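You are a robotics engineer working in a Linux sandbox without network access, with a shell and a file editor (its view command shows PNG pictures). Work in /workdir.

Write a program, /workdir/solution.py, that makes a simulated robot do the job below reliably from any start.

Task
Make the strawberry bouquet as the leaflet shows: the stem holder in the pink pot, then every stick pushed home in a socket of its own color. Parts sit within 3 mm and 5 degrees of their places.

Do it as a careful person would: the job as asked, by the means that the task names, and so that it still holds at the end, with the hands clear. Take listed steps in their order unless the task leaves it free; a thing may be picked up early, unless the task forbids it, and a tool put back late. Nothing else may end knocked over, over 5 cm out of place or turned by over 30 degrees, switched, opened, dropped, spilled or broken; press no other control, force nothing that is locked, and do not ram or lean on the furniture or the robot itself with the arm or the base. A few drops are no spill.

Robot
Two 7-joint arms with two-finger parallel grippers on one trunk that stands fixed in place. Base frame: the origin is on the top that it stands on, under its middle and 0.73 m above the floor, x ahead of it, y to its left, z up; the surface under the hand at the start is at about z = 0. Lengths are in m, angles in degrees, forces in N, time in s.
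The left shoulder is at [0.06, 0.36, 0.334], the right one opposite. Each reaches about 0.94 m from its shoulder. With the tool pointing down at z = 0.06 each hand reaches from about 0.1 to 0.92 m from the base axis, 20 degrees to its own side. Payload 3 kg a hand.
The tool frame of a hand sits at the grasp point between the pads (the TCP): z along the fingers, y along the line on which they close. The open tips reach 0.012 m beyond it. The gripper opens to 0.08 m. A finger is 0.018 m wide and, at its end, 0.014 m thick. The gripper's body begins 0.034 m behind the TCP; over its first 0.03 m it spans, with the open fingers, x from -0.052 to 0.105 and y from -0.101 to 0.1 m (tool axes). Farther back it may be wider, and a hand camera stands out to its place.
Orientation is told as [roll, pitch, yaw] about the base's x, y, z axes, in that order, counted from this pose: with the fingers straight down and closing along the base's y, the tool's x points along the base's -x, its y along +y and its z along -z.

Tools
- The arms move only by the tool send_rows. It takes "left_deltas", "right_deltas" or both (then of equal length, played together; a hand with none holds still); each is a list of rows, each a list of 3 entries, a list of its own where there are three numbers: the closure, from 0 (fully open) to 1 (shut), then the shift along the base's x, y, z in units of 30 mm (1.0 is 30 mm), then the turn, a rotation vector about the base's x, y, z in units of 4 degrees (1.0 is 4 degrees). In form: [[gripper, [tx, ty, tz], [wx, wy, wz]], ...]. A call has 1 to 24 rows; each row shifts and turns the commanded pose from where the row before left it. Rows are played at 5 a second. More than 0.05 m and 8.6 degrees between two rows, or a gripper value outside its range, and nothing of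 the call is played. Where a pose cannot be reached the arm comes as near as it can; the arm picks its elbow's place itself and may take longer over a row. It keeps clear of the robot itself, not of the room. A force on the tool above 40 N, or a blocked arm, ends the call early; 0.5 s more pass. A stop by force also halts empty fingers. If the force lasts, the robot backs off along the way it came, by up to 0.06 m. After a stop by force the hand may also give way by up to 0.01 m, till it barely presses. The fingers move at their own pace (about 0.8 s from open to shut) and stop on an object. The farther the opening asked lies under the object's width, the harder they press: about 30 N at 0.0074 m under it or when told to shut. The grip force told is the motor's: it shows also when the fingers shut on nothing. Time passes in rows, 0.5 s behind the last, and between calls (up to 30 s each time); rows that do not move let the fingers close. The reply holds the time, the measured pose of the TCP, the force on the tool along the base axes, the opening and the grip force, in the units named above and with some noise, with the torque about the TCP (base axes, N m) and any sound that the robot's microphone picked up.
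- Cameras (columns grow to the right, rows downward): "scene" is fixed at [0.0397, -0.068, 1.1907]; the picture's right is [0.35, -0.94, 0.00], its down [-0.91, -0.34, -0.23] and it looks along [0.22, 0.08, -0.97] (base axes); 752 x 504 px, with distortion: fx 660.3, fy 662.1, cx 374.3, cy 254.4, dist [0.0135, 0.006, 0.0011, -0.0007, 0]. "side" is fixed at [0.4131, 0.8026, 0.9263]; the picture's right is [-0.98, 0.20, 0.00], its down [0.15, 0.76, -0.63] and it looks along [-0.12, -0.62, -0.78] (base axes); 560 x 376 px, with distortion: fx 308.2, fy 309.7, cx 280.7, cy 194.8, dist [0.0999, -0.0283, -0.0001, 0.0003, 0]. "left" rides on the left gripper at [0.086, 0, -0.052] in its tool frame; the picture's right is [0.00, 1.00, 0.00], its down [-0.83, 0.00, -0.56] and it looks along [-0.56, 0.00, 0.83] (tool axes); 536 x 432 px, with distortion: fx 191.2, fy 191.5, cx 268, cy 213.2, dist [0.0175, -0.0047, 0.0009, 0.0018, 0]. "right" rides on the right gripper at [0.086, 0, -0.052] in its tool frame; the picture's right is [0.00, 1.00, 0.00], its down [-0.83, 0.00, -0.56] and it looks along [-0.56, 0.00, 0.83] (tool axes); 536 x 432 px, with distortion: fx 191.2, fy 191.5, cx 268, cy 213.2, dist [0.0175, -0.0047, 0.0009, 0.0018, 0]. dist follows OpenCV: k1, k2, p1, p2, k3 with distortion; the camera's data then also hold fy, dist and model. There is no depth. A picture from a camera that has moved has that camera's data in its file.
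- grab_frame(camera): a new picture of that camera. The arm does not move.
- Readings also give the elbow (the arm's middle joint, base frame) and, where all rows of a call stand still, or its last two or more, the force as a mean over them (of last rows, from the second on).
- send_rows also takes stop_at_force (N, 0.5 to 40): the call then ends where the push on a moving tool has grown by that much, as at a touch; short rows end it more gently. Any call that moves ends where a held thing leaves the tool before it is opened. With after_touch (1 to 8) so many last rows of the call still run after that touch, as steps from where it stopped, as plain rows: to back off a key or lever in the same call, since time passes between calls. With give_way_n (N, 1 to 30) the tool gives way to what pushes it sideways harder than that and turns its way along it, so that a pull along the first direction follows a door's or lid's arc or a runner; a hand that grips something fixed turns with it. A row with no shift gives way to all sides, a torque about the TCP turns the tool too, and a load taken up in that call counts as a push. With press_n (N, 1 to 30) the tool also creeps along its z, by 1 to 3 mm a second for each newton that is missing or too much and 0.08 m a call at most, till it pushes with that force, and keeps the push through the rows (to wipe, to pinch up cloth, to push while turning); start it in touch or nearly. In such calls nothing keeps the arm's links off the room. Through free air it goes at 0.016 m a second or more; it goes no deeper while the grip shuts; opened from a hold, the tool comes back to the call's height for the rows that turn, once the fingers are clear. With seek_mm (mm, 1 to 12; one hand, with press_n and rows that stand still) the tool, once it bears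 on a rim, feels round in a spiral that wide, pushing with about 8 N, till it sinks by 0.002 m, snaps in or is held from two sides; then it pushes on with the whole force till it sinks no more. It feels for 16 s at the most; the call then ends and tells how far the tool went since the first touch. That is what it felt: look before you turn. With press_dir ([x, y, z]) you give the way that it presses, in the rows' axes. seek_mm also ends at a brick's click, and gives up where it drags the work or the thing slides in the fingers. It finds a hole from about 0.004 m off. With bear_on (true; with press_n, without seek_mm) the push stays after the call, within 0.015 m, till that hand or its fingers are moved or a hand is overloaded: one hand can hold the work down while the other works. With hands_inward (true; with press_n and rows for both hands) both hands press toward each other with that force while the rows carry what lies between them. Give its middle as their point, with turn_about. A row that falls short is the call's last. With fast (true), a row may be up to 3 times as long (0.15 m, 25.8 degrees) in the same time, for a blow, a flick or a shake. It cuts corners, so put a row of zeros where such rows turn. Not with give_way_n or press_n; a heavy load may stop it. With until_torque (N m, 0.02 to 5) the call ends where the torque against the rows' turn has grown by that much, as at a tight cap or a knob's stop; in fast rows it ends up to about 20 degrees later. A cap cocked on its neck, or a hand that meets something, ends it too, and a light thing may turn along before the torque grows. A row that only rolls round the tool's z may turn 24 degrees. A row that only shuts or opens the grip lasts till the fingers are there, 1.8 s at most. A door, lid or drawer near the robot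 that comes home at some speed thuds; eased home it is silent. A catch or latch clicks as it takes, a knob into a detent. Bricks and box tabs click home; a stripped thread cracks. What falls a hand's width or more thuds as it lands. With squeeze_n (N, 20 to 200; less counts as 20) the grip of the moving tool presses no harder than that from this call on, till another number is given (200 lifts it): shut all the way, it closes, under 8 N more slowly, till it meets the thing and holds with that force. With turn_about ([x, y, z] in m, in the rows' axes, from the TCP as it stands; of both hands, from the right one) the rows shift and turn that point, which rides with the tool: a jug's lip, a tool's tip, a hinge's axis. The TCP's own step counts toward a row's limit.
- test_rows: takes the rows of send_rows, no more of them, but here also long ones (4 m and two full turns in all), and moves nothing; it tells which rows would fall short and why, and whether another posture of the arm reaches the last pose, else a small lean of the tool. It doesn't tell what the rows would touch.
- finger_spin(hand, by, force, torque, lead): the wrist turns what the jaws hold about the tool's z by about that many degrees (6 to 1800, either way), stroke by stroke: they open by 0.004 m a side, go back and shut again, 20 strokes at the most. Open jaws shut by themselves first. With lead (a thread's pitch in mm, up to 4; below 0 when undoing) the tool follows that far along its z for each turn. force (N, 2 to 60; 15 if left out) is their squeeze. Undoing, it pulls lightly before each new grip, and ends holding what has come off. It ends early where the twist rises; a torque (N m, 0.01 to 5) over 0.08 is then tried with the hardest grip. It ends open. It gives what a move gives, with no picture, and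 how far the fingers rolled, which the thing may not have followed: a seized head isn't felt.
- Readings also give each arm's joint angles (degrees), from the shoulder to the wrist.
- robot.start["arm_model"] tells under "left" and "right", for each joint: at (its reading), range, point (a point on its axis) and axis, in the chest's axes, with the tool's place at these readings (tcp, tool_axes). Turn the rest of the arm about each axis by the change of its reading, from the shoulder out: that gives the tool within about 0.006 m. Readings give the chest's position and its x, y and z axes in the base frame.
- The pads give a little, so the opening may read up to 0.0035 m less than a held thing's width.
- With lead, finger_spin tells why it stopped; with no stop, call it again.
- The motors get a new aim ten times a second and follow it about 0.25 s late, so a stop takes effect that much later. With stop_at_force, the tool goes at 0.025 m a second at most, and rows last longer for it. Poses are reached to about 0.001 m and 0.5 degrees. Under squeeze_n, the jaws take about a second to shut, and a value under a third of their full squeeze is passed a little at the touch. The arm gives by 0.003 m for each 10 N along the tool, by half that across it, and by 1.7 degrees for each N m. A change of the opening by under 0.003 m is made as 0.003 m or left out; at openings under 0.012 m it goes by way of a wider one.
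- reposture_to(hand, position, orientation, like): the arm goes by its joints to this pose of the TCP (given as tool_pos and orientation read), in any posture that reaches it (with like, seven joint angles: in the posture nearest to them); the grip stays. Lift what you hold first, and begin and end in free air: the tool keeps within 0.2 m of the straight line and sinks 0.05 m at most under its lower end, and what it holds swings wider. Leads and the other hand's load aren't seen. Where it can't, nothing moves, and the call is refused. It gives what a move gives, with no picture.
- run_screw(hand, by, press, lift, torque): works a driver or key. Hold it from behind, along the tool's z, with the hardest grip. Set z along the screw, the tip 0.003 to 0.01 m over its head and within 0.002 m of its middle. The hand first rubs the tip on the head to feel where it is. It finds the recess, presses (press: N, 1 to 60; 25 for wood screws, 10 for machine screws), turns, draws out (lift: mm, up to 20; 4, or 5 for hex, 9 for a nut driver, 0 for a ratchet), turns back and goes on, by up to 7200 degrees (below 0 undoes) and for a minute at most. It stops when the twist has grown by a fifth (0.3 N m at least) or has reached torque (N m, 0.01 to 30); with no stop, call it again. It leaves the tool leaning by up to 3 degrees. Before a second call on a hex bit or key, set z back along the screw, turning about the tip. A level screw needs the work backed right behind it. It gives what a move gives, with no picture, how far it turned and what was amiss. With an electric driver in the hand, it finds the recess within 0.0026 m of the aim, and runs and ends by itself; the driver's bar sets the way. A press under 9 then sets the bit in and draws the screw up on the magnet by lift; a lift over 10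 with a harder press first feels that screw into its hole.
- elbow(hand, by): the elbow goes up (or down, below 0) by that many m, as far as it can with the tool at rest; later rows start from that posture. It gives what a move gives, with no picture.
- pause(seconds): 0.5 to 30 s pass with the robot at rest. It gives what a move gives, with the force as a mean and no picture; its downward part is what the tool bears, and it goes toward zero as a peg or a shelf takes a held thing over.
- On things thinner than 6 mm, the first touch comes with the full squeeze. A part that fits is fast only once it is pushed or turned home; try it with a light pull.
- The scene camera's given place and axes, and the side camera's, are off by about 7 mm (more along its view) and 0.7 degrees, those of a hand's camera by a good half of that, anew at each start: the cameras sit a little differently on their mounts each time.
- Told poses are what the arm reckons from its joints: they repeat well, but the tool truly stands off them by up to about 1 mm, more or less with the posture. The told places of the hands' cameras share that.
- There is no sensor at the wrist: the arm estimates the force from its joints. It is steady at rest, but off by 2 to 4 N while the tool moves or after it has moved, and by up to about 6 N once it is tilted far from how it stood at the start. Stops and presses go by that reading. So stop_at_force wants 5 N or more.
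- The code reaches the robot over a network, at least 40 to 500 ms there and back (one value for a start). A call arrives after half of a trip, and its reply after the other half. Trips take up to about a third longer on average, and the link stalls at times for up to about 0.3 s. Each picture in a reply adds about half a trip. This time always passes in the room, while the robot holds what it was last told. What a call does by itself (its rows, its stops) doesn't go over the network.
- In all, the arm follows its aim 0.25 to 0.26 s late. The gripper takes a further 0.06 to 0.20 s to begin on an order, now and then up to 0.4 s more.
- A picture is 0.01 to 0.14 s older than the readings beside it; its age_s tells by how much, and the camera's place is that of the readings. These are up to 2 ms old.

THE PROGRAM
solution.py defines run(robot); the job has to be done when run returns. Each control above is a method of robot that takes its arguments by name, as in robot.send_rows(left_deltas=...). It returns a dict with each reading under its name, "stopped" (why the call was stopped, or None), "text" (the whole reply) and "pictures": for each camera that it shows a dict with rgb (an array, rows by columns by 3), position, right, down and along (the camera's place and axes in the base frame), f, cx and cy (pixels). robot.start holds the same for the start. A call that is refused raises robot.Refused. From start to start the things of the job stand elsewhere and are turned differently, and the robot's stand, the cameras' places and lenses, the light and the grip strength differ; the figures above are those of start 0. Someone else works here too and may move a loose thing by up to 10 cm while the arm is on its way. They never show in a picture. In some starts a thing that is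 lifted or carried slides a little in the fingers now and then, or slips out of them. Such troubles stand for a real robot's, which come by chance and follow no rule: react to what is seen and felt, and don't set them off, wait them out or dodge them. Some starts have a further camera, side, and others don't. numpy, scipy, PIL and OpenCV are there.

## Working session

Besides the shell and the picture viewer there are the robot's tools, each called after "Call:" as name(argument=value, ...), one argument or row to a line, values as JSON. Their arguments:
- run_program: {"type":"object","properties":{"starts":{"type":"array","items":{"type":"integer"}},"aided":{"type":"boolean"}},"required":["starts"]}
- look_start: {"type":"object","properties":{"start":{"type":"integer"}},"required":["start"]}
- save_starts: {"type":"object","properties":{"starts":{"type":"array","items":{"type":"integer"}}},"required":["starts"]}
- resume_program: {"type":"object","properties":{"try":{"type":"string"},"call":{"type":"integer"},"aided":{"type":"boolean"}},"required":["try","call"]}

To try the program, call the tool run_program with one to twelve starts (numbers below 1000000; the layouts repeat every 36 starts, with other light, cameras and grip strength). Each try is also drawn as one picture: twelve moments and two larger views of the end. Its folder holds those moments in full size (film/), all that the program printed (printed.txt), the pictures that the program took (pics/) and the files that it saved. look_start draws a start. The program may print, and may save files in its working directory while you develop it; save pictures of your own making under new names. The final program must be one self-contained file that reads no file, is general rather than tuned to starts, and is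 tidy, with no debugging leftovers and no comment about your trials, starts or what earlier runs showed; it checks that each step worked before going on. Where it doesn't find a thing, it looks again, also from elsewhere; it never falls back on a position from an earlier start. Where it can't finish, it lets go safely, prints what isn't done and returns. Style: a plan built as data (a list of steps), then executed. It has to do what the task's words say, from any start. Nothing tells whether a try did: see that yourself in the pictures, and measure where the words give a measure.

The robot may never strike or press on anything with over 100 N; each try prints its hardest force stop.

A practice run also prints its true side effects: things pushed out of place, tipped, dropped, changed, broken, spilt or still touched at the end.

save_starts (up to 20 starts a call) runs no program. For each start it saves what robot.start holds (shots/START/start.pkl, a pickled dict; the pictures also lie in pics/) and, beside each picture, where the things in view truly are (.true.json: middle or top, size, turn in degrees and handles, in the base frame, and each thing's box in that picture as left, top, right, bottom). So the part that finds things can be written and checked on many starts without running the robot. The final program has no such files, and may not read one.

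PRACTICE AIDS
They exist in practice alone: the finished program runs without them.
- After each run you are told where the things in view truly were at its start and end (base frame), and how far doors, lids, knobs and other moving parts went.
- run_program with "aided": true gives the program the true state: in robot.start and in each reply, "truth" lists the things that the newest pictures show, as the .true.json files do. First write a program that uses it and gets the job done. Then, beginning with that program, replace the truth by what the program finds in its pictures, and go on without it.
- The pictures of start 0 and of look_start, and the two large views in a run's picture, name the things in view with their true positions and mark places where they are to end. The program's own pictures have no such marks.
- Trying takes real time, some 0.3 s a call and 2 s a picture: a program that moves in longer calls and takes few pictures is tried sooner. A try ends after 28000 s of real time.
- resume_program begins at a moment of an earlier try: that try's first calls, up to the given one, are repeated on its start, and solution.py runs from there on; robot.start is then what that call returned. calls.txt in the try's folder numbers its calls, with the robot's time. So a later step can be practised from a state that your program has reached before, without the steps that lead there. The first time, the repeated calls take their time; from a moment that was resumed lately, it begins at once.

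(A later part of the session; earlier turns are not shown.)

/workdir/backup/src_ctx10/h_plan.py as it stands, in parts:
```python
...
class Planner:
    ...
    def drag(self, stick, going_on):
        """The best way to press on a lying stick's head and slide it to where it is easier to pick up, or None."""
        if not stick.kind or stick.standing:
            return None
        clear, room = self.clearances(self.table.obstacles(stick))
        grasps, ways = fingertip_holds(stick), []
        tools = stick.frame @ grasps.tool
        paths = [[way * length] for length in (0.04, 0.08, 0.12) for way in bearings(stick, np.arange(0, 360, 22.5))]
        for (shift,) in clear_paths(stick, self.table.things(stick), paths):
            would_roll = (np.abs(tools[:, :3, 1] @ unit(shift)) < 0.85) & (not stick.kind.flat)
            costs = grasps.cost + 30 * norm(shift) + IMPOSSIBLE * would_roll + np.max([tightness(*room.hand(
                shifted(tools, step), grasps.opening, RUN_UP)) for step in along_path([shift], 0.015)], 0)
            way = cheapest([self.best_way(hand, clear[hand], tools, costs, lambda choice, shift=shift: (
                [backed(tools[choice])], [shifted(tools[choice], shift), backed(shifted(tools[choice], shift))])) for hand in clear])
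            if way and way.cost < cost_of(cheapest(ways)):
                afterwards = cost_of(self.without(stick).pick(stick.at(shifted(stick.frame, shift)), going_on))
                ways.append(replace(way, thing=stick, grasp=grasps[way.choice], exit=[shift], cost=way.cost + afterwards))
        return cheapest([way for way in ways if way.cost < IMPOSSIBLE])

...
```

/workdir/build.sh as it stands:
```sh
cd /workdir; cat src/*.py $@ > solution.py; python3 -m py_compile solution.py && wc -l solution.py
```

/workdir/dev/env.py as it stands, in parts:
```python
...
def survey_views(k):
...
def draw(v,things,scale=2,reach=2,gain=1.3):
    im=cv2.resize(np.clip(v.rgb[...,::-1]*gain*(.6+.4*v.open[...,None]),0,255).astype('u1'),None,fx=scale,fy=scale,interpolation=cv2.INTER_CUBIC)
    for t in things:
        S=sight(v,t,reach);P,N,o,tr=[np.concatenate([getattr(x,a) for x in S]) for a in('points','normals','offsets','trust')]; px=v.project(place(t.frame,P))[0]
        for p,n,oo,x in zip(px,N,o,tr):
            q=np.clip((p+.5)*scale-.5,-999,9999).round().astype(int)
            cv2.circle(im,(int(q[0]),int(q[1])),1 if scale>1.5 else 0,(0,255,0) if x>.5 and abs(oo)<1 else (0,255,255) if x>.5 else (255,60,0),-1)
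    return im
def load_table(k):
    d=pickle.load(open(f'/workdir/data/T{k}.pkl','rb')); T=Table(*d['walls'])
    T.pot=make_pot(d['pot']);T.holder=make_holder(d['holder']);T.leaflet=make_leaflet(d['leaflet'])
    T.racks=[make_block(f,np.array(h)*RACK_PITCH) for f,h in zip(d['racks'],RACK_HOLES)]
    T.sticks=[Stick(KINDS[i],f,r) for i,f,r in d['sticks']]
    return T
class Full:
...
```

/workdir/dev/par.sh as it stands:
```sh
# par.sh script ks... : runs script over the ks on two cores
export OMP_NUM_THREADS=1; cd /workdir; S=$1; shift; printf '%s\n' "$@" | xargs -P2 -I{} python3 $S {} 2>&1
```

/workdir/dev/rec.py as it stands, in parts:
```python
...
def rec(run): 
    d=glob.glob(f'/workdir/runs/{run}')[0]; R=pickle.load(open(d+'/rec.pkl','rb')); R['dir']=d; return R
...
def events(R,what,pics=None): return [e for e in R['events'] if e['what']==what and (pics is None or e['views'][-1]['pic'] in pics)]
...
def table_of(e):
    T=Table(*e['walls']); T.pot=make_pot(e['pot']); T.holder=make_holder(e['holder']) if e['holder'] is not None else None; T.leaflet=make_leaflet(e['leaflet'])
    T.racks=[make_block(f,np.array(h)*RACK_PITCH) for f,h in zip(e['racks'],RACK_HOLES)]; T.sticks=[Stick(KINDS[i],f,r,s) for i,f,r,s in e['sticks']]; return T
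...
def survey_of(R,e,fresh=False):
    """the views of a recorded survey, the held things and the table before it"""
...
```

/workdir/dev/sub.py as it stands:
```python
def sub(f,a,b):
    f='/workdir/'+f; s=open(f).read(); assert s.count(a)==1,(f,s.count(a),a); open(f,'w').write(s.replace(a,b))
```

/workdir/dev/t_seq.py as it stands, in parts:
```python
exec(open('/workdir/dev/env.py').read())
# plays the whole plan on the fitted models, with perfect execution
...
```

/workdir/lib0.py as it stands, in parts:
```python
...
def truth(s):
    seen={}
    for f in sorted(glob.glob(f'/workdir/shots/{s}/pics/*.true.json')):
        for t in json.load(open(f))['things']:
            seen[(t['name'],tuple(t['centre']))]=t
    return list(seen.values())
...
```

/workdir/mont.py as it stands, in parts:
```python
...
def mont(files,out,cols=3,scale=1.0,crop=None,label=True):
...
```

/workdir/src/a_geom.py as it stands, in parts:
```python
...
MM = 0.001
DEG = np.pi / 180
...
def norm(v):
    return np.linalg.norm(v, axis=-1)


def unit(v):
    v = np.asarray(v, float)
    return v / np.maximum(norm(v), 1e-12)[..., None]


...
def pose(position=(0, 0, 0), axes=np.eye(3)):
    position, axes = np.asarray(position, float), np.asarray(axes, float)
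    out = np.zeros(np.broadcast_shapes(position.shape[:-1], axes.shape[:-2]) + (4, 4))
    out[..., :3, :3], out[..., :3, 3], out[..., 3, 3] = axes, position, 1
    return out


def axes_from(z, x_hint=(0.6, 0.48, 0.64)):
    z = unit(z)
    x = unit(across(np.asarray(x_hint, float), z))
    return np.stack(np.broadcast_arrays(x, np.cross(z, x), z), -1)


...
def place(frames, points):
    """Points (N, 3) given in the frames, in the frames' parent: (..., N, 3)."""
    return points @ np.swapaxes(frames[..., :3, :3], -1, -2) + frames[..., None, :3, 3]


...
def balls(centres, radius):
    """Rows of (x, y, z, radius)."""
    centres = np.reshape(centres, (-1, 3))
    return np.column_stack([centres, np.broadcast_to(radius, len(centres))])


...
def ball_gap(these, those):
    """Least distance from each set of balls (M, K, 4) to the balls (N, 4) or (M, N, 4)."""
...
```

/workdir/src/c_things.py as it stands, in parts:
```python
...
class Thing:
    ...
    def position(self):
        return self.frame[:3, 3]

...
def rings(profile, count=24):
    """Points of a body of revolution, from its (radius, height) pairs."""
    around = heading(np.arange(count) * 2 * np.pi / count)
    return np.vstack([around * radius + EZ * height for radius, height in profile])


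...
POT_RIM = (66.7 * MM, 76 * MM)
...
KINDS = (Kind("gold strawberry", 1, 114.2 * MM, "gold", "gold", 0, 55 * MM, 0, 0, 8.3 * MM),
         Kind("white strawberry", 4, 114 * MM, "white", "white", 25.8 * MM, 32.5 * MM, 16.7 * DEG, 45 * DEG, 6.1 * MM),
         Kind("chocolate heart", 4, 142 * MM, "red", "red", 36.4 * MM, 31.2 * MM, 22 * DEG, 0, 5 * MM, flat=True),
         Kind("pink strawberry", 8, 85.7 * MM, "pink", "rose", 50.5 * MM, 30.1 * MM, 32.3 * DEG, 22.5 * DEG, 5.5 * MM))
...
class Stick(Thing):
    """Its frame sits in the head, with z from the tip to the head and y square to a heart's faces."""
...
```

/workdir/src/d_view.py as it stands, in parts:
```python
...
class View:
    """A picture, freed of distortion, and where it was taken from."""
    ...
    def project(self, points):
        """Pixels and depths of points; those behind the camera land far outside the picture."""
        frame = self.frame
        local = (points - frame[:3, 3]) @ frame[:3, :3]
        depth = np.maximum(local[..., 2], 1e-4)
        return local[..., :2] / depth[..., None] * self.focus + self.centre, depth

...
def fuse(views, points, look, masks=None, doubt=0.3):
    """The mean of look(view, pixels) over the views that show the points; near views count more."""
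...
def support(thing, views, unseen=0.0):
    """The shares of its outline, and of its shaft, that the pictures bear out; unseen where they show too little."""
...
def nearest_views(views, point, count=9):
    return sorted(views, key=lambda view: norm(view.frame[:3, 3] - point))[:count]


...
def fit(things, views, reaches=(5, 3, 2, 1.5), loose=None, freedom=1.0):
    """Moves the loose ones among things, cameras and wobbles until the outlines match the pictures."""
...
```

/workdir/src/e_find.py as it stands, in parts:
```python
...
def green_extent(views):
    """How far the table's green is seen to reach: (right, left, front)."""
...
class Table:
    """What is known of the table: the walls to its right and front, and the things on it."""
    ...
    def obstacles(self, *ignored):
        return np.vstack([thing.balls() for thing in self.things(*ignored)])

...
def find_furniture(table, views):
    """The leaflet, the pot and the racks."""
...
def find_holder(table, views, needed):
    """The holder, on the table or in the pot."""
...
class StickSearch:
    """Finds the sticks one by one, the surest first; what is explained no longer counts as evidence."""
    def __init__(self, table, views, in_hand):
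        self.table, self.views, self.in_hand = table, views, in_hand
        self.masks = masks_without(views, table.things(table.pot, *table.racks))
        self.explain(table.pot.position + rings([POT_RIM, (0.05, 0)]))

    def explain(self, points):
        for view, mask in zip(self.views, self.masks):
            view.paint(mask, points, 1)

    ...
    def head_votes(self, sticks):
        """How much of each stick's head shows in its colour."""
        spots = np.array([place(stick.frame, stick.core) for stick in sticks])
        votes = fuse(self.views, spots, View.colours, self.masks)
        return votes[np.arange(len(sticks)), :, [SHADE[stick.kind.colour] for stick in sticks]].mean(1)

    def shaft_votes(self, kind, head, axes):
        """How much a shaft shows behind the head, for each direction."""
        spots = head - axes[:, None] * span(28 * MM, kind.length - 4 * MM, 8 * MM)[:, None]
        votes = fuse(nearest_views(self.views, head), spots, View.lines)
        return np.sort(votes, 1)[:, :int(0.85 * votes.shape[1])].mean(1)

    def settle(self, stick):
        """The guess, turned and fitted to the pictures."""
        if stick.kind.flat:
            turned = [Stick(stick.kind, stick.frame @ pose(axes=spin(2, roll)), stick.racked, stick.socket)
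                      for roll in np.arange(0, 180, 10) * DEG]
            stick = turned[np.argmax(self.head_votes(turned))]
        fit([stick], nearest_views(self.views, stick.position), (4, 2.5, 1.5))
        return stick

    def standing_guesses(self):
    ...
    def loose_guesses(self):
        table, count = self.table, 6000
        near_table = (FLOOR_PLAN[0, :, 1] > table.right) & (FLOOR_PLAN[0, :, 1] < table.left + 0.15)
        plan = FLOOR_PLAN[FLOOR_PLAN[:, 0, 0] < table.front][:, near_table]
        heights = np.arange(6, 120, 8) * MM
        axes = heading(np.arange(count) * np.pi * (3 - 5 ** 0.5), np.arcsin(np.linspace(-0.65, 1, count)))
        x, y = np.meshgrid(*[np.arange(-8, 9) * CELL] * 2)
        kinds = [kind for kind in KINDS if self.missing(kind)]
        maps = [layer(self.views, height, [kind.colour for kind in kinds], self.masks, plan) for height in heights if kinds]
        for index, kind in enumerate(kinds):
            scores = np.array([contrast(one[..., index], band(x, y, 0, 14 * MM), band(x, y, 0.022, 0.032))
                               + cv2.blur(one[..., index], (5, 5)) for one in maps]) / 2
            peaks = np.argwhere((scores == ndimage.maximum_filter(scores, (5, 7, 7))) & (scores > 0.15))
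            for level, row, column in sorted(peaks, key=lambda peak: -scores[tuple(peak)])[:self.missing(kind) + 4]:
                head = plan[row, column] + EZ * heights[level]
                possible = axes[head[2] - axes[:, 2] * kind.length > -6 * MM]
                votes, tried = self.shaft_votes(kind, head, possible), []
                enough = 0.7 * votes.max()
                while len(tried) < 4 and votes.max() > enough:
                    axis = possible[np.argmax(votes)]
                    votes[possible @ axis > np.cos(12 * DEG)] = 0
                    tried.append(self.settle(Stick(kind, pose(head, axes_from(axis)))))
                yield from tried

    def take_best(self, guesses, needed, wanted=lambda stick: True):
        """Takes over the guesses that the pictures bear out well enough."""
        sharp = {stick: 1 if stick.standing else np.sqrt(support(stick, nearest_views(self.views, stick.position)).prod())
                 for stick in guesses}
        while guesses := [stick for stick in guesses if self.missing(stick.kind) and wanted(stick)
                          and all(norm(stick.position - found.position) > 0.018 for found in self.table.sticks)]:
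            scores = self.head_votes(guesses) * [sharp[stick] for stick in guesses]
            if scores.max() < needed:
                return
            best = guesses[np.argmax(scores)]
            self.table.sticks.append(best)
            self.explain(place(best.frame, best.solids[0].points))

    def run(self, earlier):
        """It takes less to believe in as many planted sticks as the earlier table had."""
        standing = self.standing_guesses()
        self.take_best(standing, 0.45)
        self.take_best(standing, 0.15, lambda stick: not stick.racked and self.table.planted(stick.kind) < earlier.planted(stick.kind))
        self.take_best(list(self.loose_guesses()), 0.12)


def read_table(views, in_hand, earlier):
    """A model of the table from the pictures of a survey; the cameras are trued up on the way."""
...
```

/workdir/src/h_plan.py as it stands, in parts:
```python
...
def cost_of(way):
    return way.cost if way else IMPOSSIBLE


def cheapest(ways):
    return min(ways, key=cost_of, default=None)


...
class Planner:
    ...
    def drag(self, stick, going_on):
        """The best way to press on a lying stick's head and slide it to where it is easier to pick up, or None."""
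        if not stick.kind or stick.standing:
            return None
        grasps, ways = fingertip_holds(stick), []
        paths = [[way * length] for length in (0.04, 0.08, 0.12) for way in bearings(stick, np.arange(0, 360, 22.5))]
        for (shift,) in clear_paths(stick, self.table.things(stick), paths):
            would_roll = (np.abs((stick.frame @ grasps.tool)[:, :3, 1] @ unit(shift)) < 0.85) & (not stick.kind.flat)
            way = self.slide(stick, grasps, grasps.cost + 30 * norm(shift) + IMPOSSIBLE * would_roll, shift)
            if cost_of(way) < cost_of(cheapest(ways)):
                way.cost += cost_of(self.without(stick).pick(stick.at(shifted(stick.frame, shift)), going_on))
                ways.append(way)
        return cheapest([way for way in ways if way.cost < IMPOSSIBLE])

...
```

```bash
cd /workdir && cat > dev/t_dir.py <<'E'
exec(open('/workdir/dev/rec.py').read())
def errors(T,tr):
    pot=[x for x in tr if x['name']=='pink pot']; hol=[x for x in tr if x['name']=='stem holder']
    off=(T.holder.position-hol[0]['centre'])*[1,1,0]; out=[]
    for x in tr:
        k=[k for k in KINDS if x['name'].startswith(k.name)]
        if not k or x['tilt']<10: continue
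        d=min([norm(s.tip+s.axis*x['size'][2]/2-off-x['centre']) for s in T.sticks if s.kind is k[0]],default=1)
        if d>.008: out.append('%s%d'%(k[0].colour,d*1e3))
    return '%d %s'%(len(T.sticks),' '.join(out))
for a in sys.argv[1:]:
    if a.isdigit(): k=int(a); st,V,_,_=survey_views(k); sets=[V]
    else:
        if not os.path.exists(f'/workdir/runs/{a}/rec.pkl'): continue
        k=int(a.split('start')[1])%36; R=rec(a); sets=[survey_of(R,e)[0] for e in events(R,'survey')[:2] if not table_of(e).seated]
    for V in sets:
        res=[]
        table=Table(*green_extent(V)); cameras=list({v.camera:None for v in V}); find_furniture(table,V); things=[table.pot,table.leaflet]+table.racks
        fit(things,V,(7,5,3,2),things+cameras); find_holder(table,V,.15); fit([table.holder],V,(3,2,1.5))
        for mode in eval(os.environ.get('MODES','[0,1]')):
            MODE=mode; table.sticks=[]; StickSearch(table,V,[]).run(Full(0)); res.append(errors(table,truth(k)))
        print(a,' | '.join(res),flush=True)
E
cat > dev/e1.py <<'E'
exec(open('dev/sub.py').read())
sub('src/e_find.py','''        self.explain(table.pot.position + rings([POT_RIM, (0.05, 0)]))
''','''        self.explain(table.pot.position + rings([POT_RIM, (0.05, 0)]))
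        self.furniture = table.obstacles(table.leaflet, *table.next_door)
''')
sub('src/e_find.py','''        votes = fuse(nearest_views(self.views, head), spots, View.lines)
        return np.sort(votes, 1)[:, :int(0.85 * votes.shape[1])].mean(1)
''','''        votes = fuse(nearest_views(self.views, head), spots, View.lines)
        return np.sort(votes, 1)[:, :int(0.85 * votes.shape[1])].mean(1) * self.plausible(spots)

    def plausible(self, shafts):
        """From a half to 1, how well the points of each shaft keep out of the pot, the holder and the racks."""
        if not MODE: return 1
        near = self.furniture[norm(self.furniture[:, :3] - shafts[0, 0]) < 0.25]
        return np.interp(ball_gap(balls(shafts, 0).reshape(len(shafts), -1, 4), near), [-4 * MM, 0], [0.5, 1])
''')
sub('src/e_find.py','''        sharp = {stick: 1 if stick.standing else np.sqrt(support(stick, nearest_views(self.views, stick.position)).prod())
                 for stick in guesses}
''','''        sharp = {stick: 1 if stick.standing else np.sqrt(support(stick, nearest_views(self.views, stick.position)).prod())
                 * np.mean(self.plausible(place(stick.frame, stick.stem[None, :, :3][0])[None])) for stick in guesses}
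''')
E
python3 dev/e1.py; grep -n "def balls" -A5 src/a_geom.py; grep -n "def place(" -A5 src/a_geom.py; timeout 560 bash dev/par.sh dev/t_dir.py $(seq 0 24)
```

```text
132:def balls(centres, radius):
133-    """Rows of (x, y, z, radius)."""
134-    centres = np.reshape(centres, (-1, 3))
135-    return np.column_stack([centres, np.broadcast_to(radius, len(centres))])
136-
137-
99:def place(frames, points):
100-    """Points (N, 3) given in the frames, in the frames' parent: (..., N, 3)."""
101-    return points @ np.swapaxes(frames[..., :3, :3], -1, -2) + frames[..., None, :3, 3]
102-
103-
104-def shifted(frames, shift):
1 17  | 17 
0 17  | 17 
2 17 pink39 | 17 pink57
3 17  | 17 
4 17  | 17 
5 17  | 17 
7 17  | 17 
6 17  | 17 
8 17  | 17 
9 17  | 17 
10 17  | 17 
11 17  | 17 
12 17 pink16 | 17 pink8
13 17 pink60 | 17 
14 17 pink62 | 17 
15 17  | 17 
16 17  | 17 
17 17  | 17 
18 17  | 17 
19 17  | 17 
21 17  | 17 
20 17  | 17 
23 17  | 17 
22 17  | 17 
24 17  | 17 
```

```bash
cd /workdir && cat > dev/t1.py <<'E'
exec(open('/workdir/dev/rec.py').read())
MODE=1
st,V,_,_=survey_views(2)
table=Table(*green_extent(V)); cameras=list({v.camera:None for v in V}); find_furniture(table,V); things=[table.pot,table.leaflet]+table.racks
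fit(things,V,(7,5,3,2),things+cameras); find_holder(table,V,.15); fit([table.holder],V,(3,2,1.5))
S=StickSearch(table,V,[]); g=S.standing_guesses(); S.take_best(g,.45)
sv=S.shaft_votes
def f(kind,head,axes):
    v=sv(kind,head,axes)
    if norm(head-[.385,.056,.018])<.04:
        t=unit(np.array([.025,.08,-.012])); near=axes@t>.95; print(kind.colour,head,'best',v.max(),axes[np.argmax(v)],'true',v[near].max(),axes[near][np.argmax(v[near])])
    return v
S.shaft_votes=f
G=[s for s in S.loose_guesses() if norm(s.position-[.385,.056,.018])<.04]
for s in G: print(s.kind.colour,s.position,s.axis,S.head_votes([s]),support(s,nearest_views(V,s.position)),S.plausible(place(s.frame,s.stem[:,:3])[None]))
ims=[]
for v in nearest_views(V,table.holder.position,6):
    im=draw(v,G,4); c=v.project(G[0].position[None])[0][0].clip(90,[440,340]).astype(int); ims.append(im[(c[1]-90)*4:(c[1]+90)*4,(c[0]-90)*4:(c[0]+90)*4])
mont(ims,'v/a.png',3,.7)
E
python3 dev/t1.py
```

```text
pink [0.38  0.052 0.022] best 0.8998887275490416 [-0.641  0.759 -0.113] true 0.19223629866003633 [ 0.459  0.807 -0.372]
pink [0.384 0.05  0.02 ] [-0.604  0.763 -0.23 ] [0.753] [0.366 0.141] [1.]
pink [0.384 0.05  0.017] [-0.646  0.759  0.081] [0.784] [0.352 0.138] [0.876]
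pink [0.382 0.05  0.017] [-0.687  0.624 -0.372] [0.77] [0.322 0.153] [1.]
pink [0.383 0.053 0.018] [-0.969  0.077 -0.235] [0.72] [0.334 0.215] [0.5]
```

View /workdir/v/a.png

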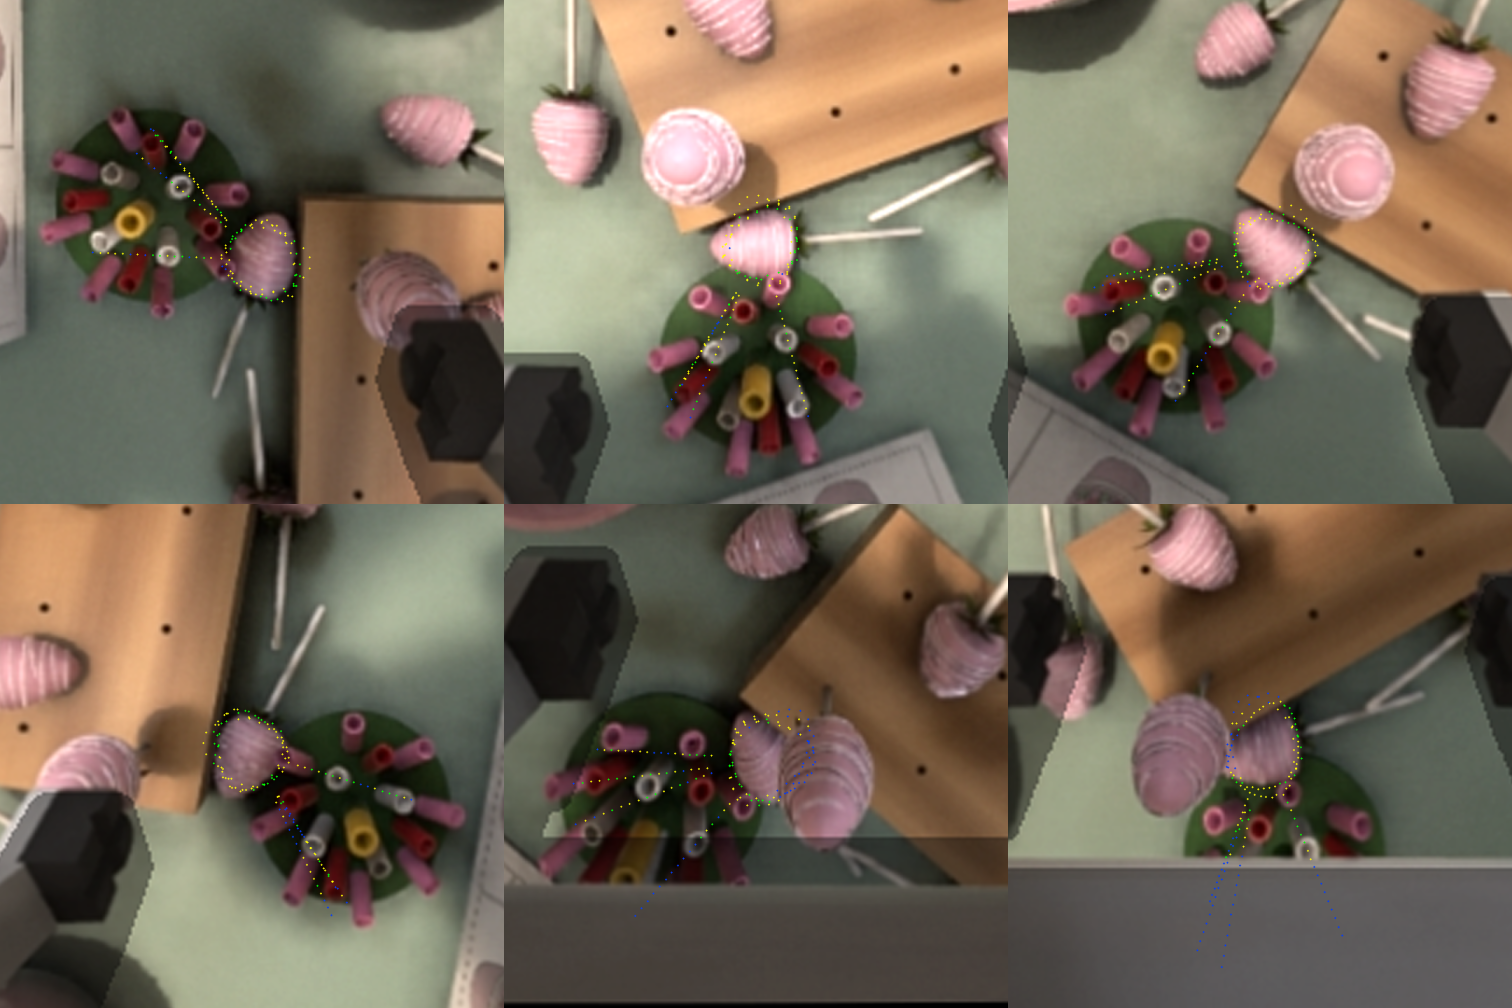

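```bash
cd /workdir && cat > dev/e1.py <<'E'
exec(open('dev/sub.py').read())
sub('src/e_find.py','''                votes, tried = self.shaft_votes(kind, head, possible), []
                enough = 0.7 * votes.max()
                while len(tried) < 4 and votes.max() > enough:
                    axis = possible[np.argmax(votes)]
                    votes[possible @ axis > np.cos(12 * DEG)] = 0
                    tried.append(self.settle(Stick(kind, pose(head, axes_from(axis)))))
                yield from tried
''','''                votes, tried = self.shaft_votes(kind, head, possible), np.zeros((1, 3))
                for apart in np.array([0, 12, 12, 35, 35, 60, 60]) * DEG:  # clutter gets many votes, so look far and wide
                    left = votes * ((possible @ tried.T).max(1) < np.cos(apart))
                    if left.max() > 0.6 * votes.max():
                        tried = np.vstack([tried, possible[np.argmax(left)]])
                        yield self.settle(Stick(kind, pose(head, axes_from(tried[-1]))))
''')
E
python3 dev/e1.py; time timeout 580 bash dev/par.sh dev/t_dir.py $(seq 0 24)
```

```text
1 17  | 17 
0 17  | 17 
2 17  | 17 
3 17  | 17 
4 17  | 17 
5 17  | 17 
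6 17  | 17 
7 17  | 17 
9 17  | 17 
8 17  | 17 
10 17  | 17 
11 17  | 17 
12 17 pink8 | 17 pink19
13 17  | 17 
14 17  | 17 
15 17  | 17 
16 17  | 17 
17 17  | 17 
18 17  | 17 
19 17  | 17 
21 17  | 17 
20 17  | 17 
22 17  | 17 
23 17  | 17 
24 17  | 17 
real	3m6.094s
user	5m44.202s
sys	0m13.001s
```

```bash
cd /workdir && cat > dev/e1.py <<'E'
exec(open('dev/sub.py').read())
s=open('src/e_find.py').read()
a=s.index('    def plausible'); b=s.index('    def settle')
s=s[:a]+s[b:]
s=s.replace(' * self.plausible(spots)','').replace('        self.furniture = table.obstacles(table.leaflet, *table.next_door)\n','')
s=s.replace('''                 * np.mean(self.plausible(place(stick.frame, stick.stem[None, :, :3][0])[None])) for stick in guesses}''','''                 for stick in guesses}''')
open('src/e_find.py','w').write(s)
E
python3 dev/e1.py; diff backup/src_ctx12/e_find.py src/e_find.py | grep -c plausible; MODES='[0]' timeout 580 bash dev/par.sh dev/t_dir.py $(ls runs | grep '^03[145]') | awk '{printf "%s; ",$0}'
```

```text
0
031_start110 17 ; 031_start108 17 ; 031_start68 17 ; 031_start113 17 ; 031_start113 17 white139 white213 pink157 pink248 pink100 red185; 031_start69 17 ; 031_start70 17 ; 031_start71 17 ; 031_start97 17 ; 034_start145 17 ; 034_start146 17 ; 034_start147 17 ; 034_start146 17 ; 034_start149 17 ; 034_start150 17 ; 034_start149 17 ; 034_start152 17 ; 034_start153 17 ; 034_start152 17 ; 034_start153 17 ; 034_start154 17 ; 034_start167 17 ; 034_start154 17 ; 034_start167 17 ; 034_start169 17 ; 034_start172 17 ; 034_start169 17 ; 034_start172 17 ; 035_start148 17 ; 035_start149 17 ; 035_start149 17 ; 035_start150 17 ; 035_start154 17 ; 035_start153 17 ; 035_start154 17 ; 035_start153 17 ; 035_start172 17 ; 035_start172 17 ; 
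```

```bash
cd /workdir && (timeout 570 bash dev/par.sh dev/t_seq.py $(seq 18 35) | cut -c1-200)
```

```text
18 48s shift [0. 0.] handovers 9 lays 0 drags 0 noroute 0 nofollow 0 worst [5.7, 7.4, 9.0] []
19 50s shift [0. 0.] handovers 8 lays 0 drags 0 noroute 0 nofollow 0 worst [6.9, 7.8, 18.2] []
21 47s shift [0. 0.] handovers 4 lays 0 drags 0 noroute 0 nofollow 0 worst [6.0, 6.3, 7.7] []
20 59s shift [0. 0.] handovers 9 lays 0 drags 0 noroute 0 nofollow 0 worst [7.3, 7.7, 12.2] []
23 44s shift [37. 21.] handovers 9 lays 0 drags 0 noroute 0 nofollow 0 worst [6.5, 6.7, 9.9] []
24 41s shift [0. 0.] handovers 7 lays 0 drags 0 noroute 0 nofollow 0 worst [5.7, 7.1, 11.6] []
22 141s shift [0. 0.] handovers 10 lays 3 drags 1 noroute 0 nofollow 0 worst [11.5, 12.6, 15.6] []
25 59s shift [37. 22.] handovers 6 lays 0 drags 0 noroute 0 nofollow 0 worst [6.1, 6.5, 12.6] []
27 43s shift [0. 0.] handovers 8 lays 0 drags 0 noroute 0 nofollow 0 worst [6.3, 6.9, 8.3] []
26 57s shift [0. 0.] handovers 4 lays 0 drags 0 noroute 0 nofollow 0 worst [5.8, 6.3, 7.8] []
29 f.toward([stick], anyhow)
  File "/workdir/src/h_plan.py", line 337, in toward
    return (self.most_pressing(things, going_on) or cheapest([self.drag(thing, going_on) for thing in things])
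                                                              ~~~~~~~~~^^^^^^^^^^^^^^^^^
  File "/workdir/src/h_plan.py", line 313, in drag
    way.cost += cost_of(self.without(stick).pick(stick.at(shifted(stick.frame, shift)), going_on))
    ^^^^^^^^
AttributeError: 'NoneType' object has no attribute 'cost'

29 8s shift [0. 0.] handovers 0 lays 0 drags 0 noroute 0 nofollow 0 worst [0.1] []
30 47s shift [0. 0.] handovers 8 lays 0 drags 0 noroute 0 nofollow 0 worst [6.2, 6.6, 8.0] []
28 61s shift [30. 30.] handovers 10 lays 0 drags 1 noroute 0 nofollow 0 worst [7.5, 8.3, 9.8] []
31 37s shift [0. 0.] handovers 6 lays 0 drags 0 noroute 0 nofollow 0 worst [4.4, 6.5, 10.8] []
32 49s shift [0. 0.] handovers 8 lays 0 drags 0 noroute 0 nofollow 0 worst [5.9, 6.8, 12.8] []
33 49s shift [0. 0.] handovers 10 lays 0 drags 0 noroute 0 nofollow 0 worst [7.8, 9.1, 9.3] []
34 49s shift [0. 0.] handovers 6 lays 0 drags 0 noroute 0 nofollow 0 worst [6.6, 7.6, 10.2] []
35 39s shift [0. 0.] handovers 4 lays 0 drags 0 noroute 0 nofollow 0 worst [4.2, 4.2, 9.7] []
```

```bash
cd /workdir && cat > dev/e1.py <<'E'
exec(open('dev/sub.py').read())
sub('src/h_plan.py','''            if cost_of(way) < cost_of(cheapest(ways)):
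''','''            if way and way.cost < cost_of(cheapest(ways)):
''')
E
python3 dev/e1.py; cat > dev/t_retab.py <<'E'
exec(open('/workdir/dev/env.py').read())
for k in map(int,sys.argv[1:]):
    st,V,_,_=survey_views(k); T=read_table(V,[],Full(0))
    pickle.dump(dict(walls=(T.right,T.left,T.front),pot=T.pot.frame,holder=T.holder.frame,leaflet=T.leaflet.frame,racks=[r.frame for r in T.racks],sticks=[(KINDS.index(s.kind),s.frame,s.racked) for s in T.sticks]),open(f'/workdir/data/T{k}.pkl','wb')); print(k,len(T.sticks))
E
bash dev/par.sh dev/t_retab.py 2 12 13 14;  timeout 500 bash dev/par.sh dev/t_seq.py 29 2 12 13 14 | cut -c1-200; cat /tmp/seq29.txt
```

```text
12 17
2 17
13 17
14 17
2 58s shift [30. 30.] handovers 9 lays 0 drags 0 noroute 0 nofollow 0 worst [7.2, 8.5, 8.9] []
12 48s shift [0. 0.] handovers 7 lays 1 drags 0 noroute 0 nofollow 0 worst [5.8, 6.2, 8.0] []
29 130s shift [0. 0.] handovers 8 lays 1 drags 2 noroute 0 nofollow 0 worst [7.5, 8.3, 12.2] []
13 46s shift [0. 0.] handovers 7 lays 0 drags 0 noroute 0 nofollow 0 worst [6.8, 7.2, 9.0] []
14 45s shift [0. 0.] handovers 9 lays 1 drags 0 noroute 0 nofollow 0 worst [6.8, 10.8, 11.8] []
| holder:lH0(0.1) | w:lS90(1.8) LAY[0.42 0.43](2.9) DRAGred[-0.02  0.03](6.1) | g:lH0(0.7) 0(0.0) | w:lH-20(0.6) 4(-0.0) | w:lH20(0.6) 1(0.0) | w:lH-20(0.8) 2(0.0) | w:lH60(1.7) 3(0.3) | r:rS90(4.4) >lH0(1.6) 5(0.0) | r:lS-90(7.5) >rH50(2.5) 8(0.1) DRAGred[-0.   -0.04](8.3) | r:rS87(6.6)* >lH-30(1.8) 7(0.0) | r:rS88(12.2)* >lH0(1.2) 6(0.0) | p:rH-10(0.6) 15(0.0) | p:lH-10(0.7) 16(0.0)_ | p:rH-10(0.7) 11(0.1) | p:rH-20(0.7) 10(0.1) | p:rS90(4.1) >lH0(1.2) 9(0.3) ~5 | p:lS90(3.6) >rH-10(1.0) 13(0.1) | p:rS90(3.7) >lH-20(1.4) 12(0.1) | p:lS-90(4.0) >rH-30(1.6) 14(0.0)
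```

```bash
cd /workdir; bash build.sh dev/hook.py; cat > dev/t1.py <<'E'
import sys,resource
exec(open('/workdir/dev/t_seq.py').read()); print('mem',resource.getrusage(0).ru_maxrss//1024)
E
timeout 400 bash dev/par.sh dev/t1.py 5 22 | cut -c1-150; free -m | head -2
```

```text
2739 solution.py
5 42s shift [37. 21.] handovers 7 lays 0 drags 0 noroute 0 nofollow 0 worst [5.5, 11.3, 23.1] []
mem 114
22 134s shift [0. 0.] handovers 10 lays 3 drags 1 noroute 0 nofollow 0 worst [11.5, 12.6, 15.6] []
mem 119
               total        used        free      shared  buff/cache   available
Mem:            3984         345        3150          13         731        3639
```

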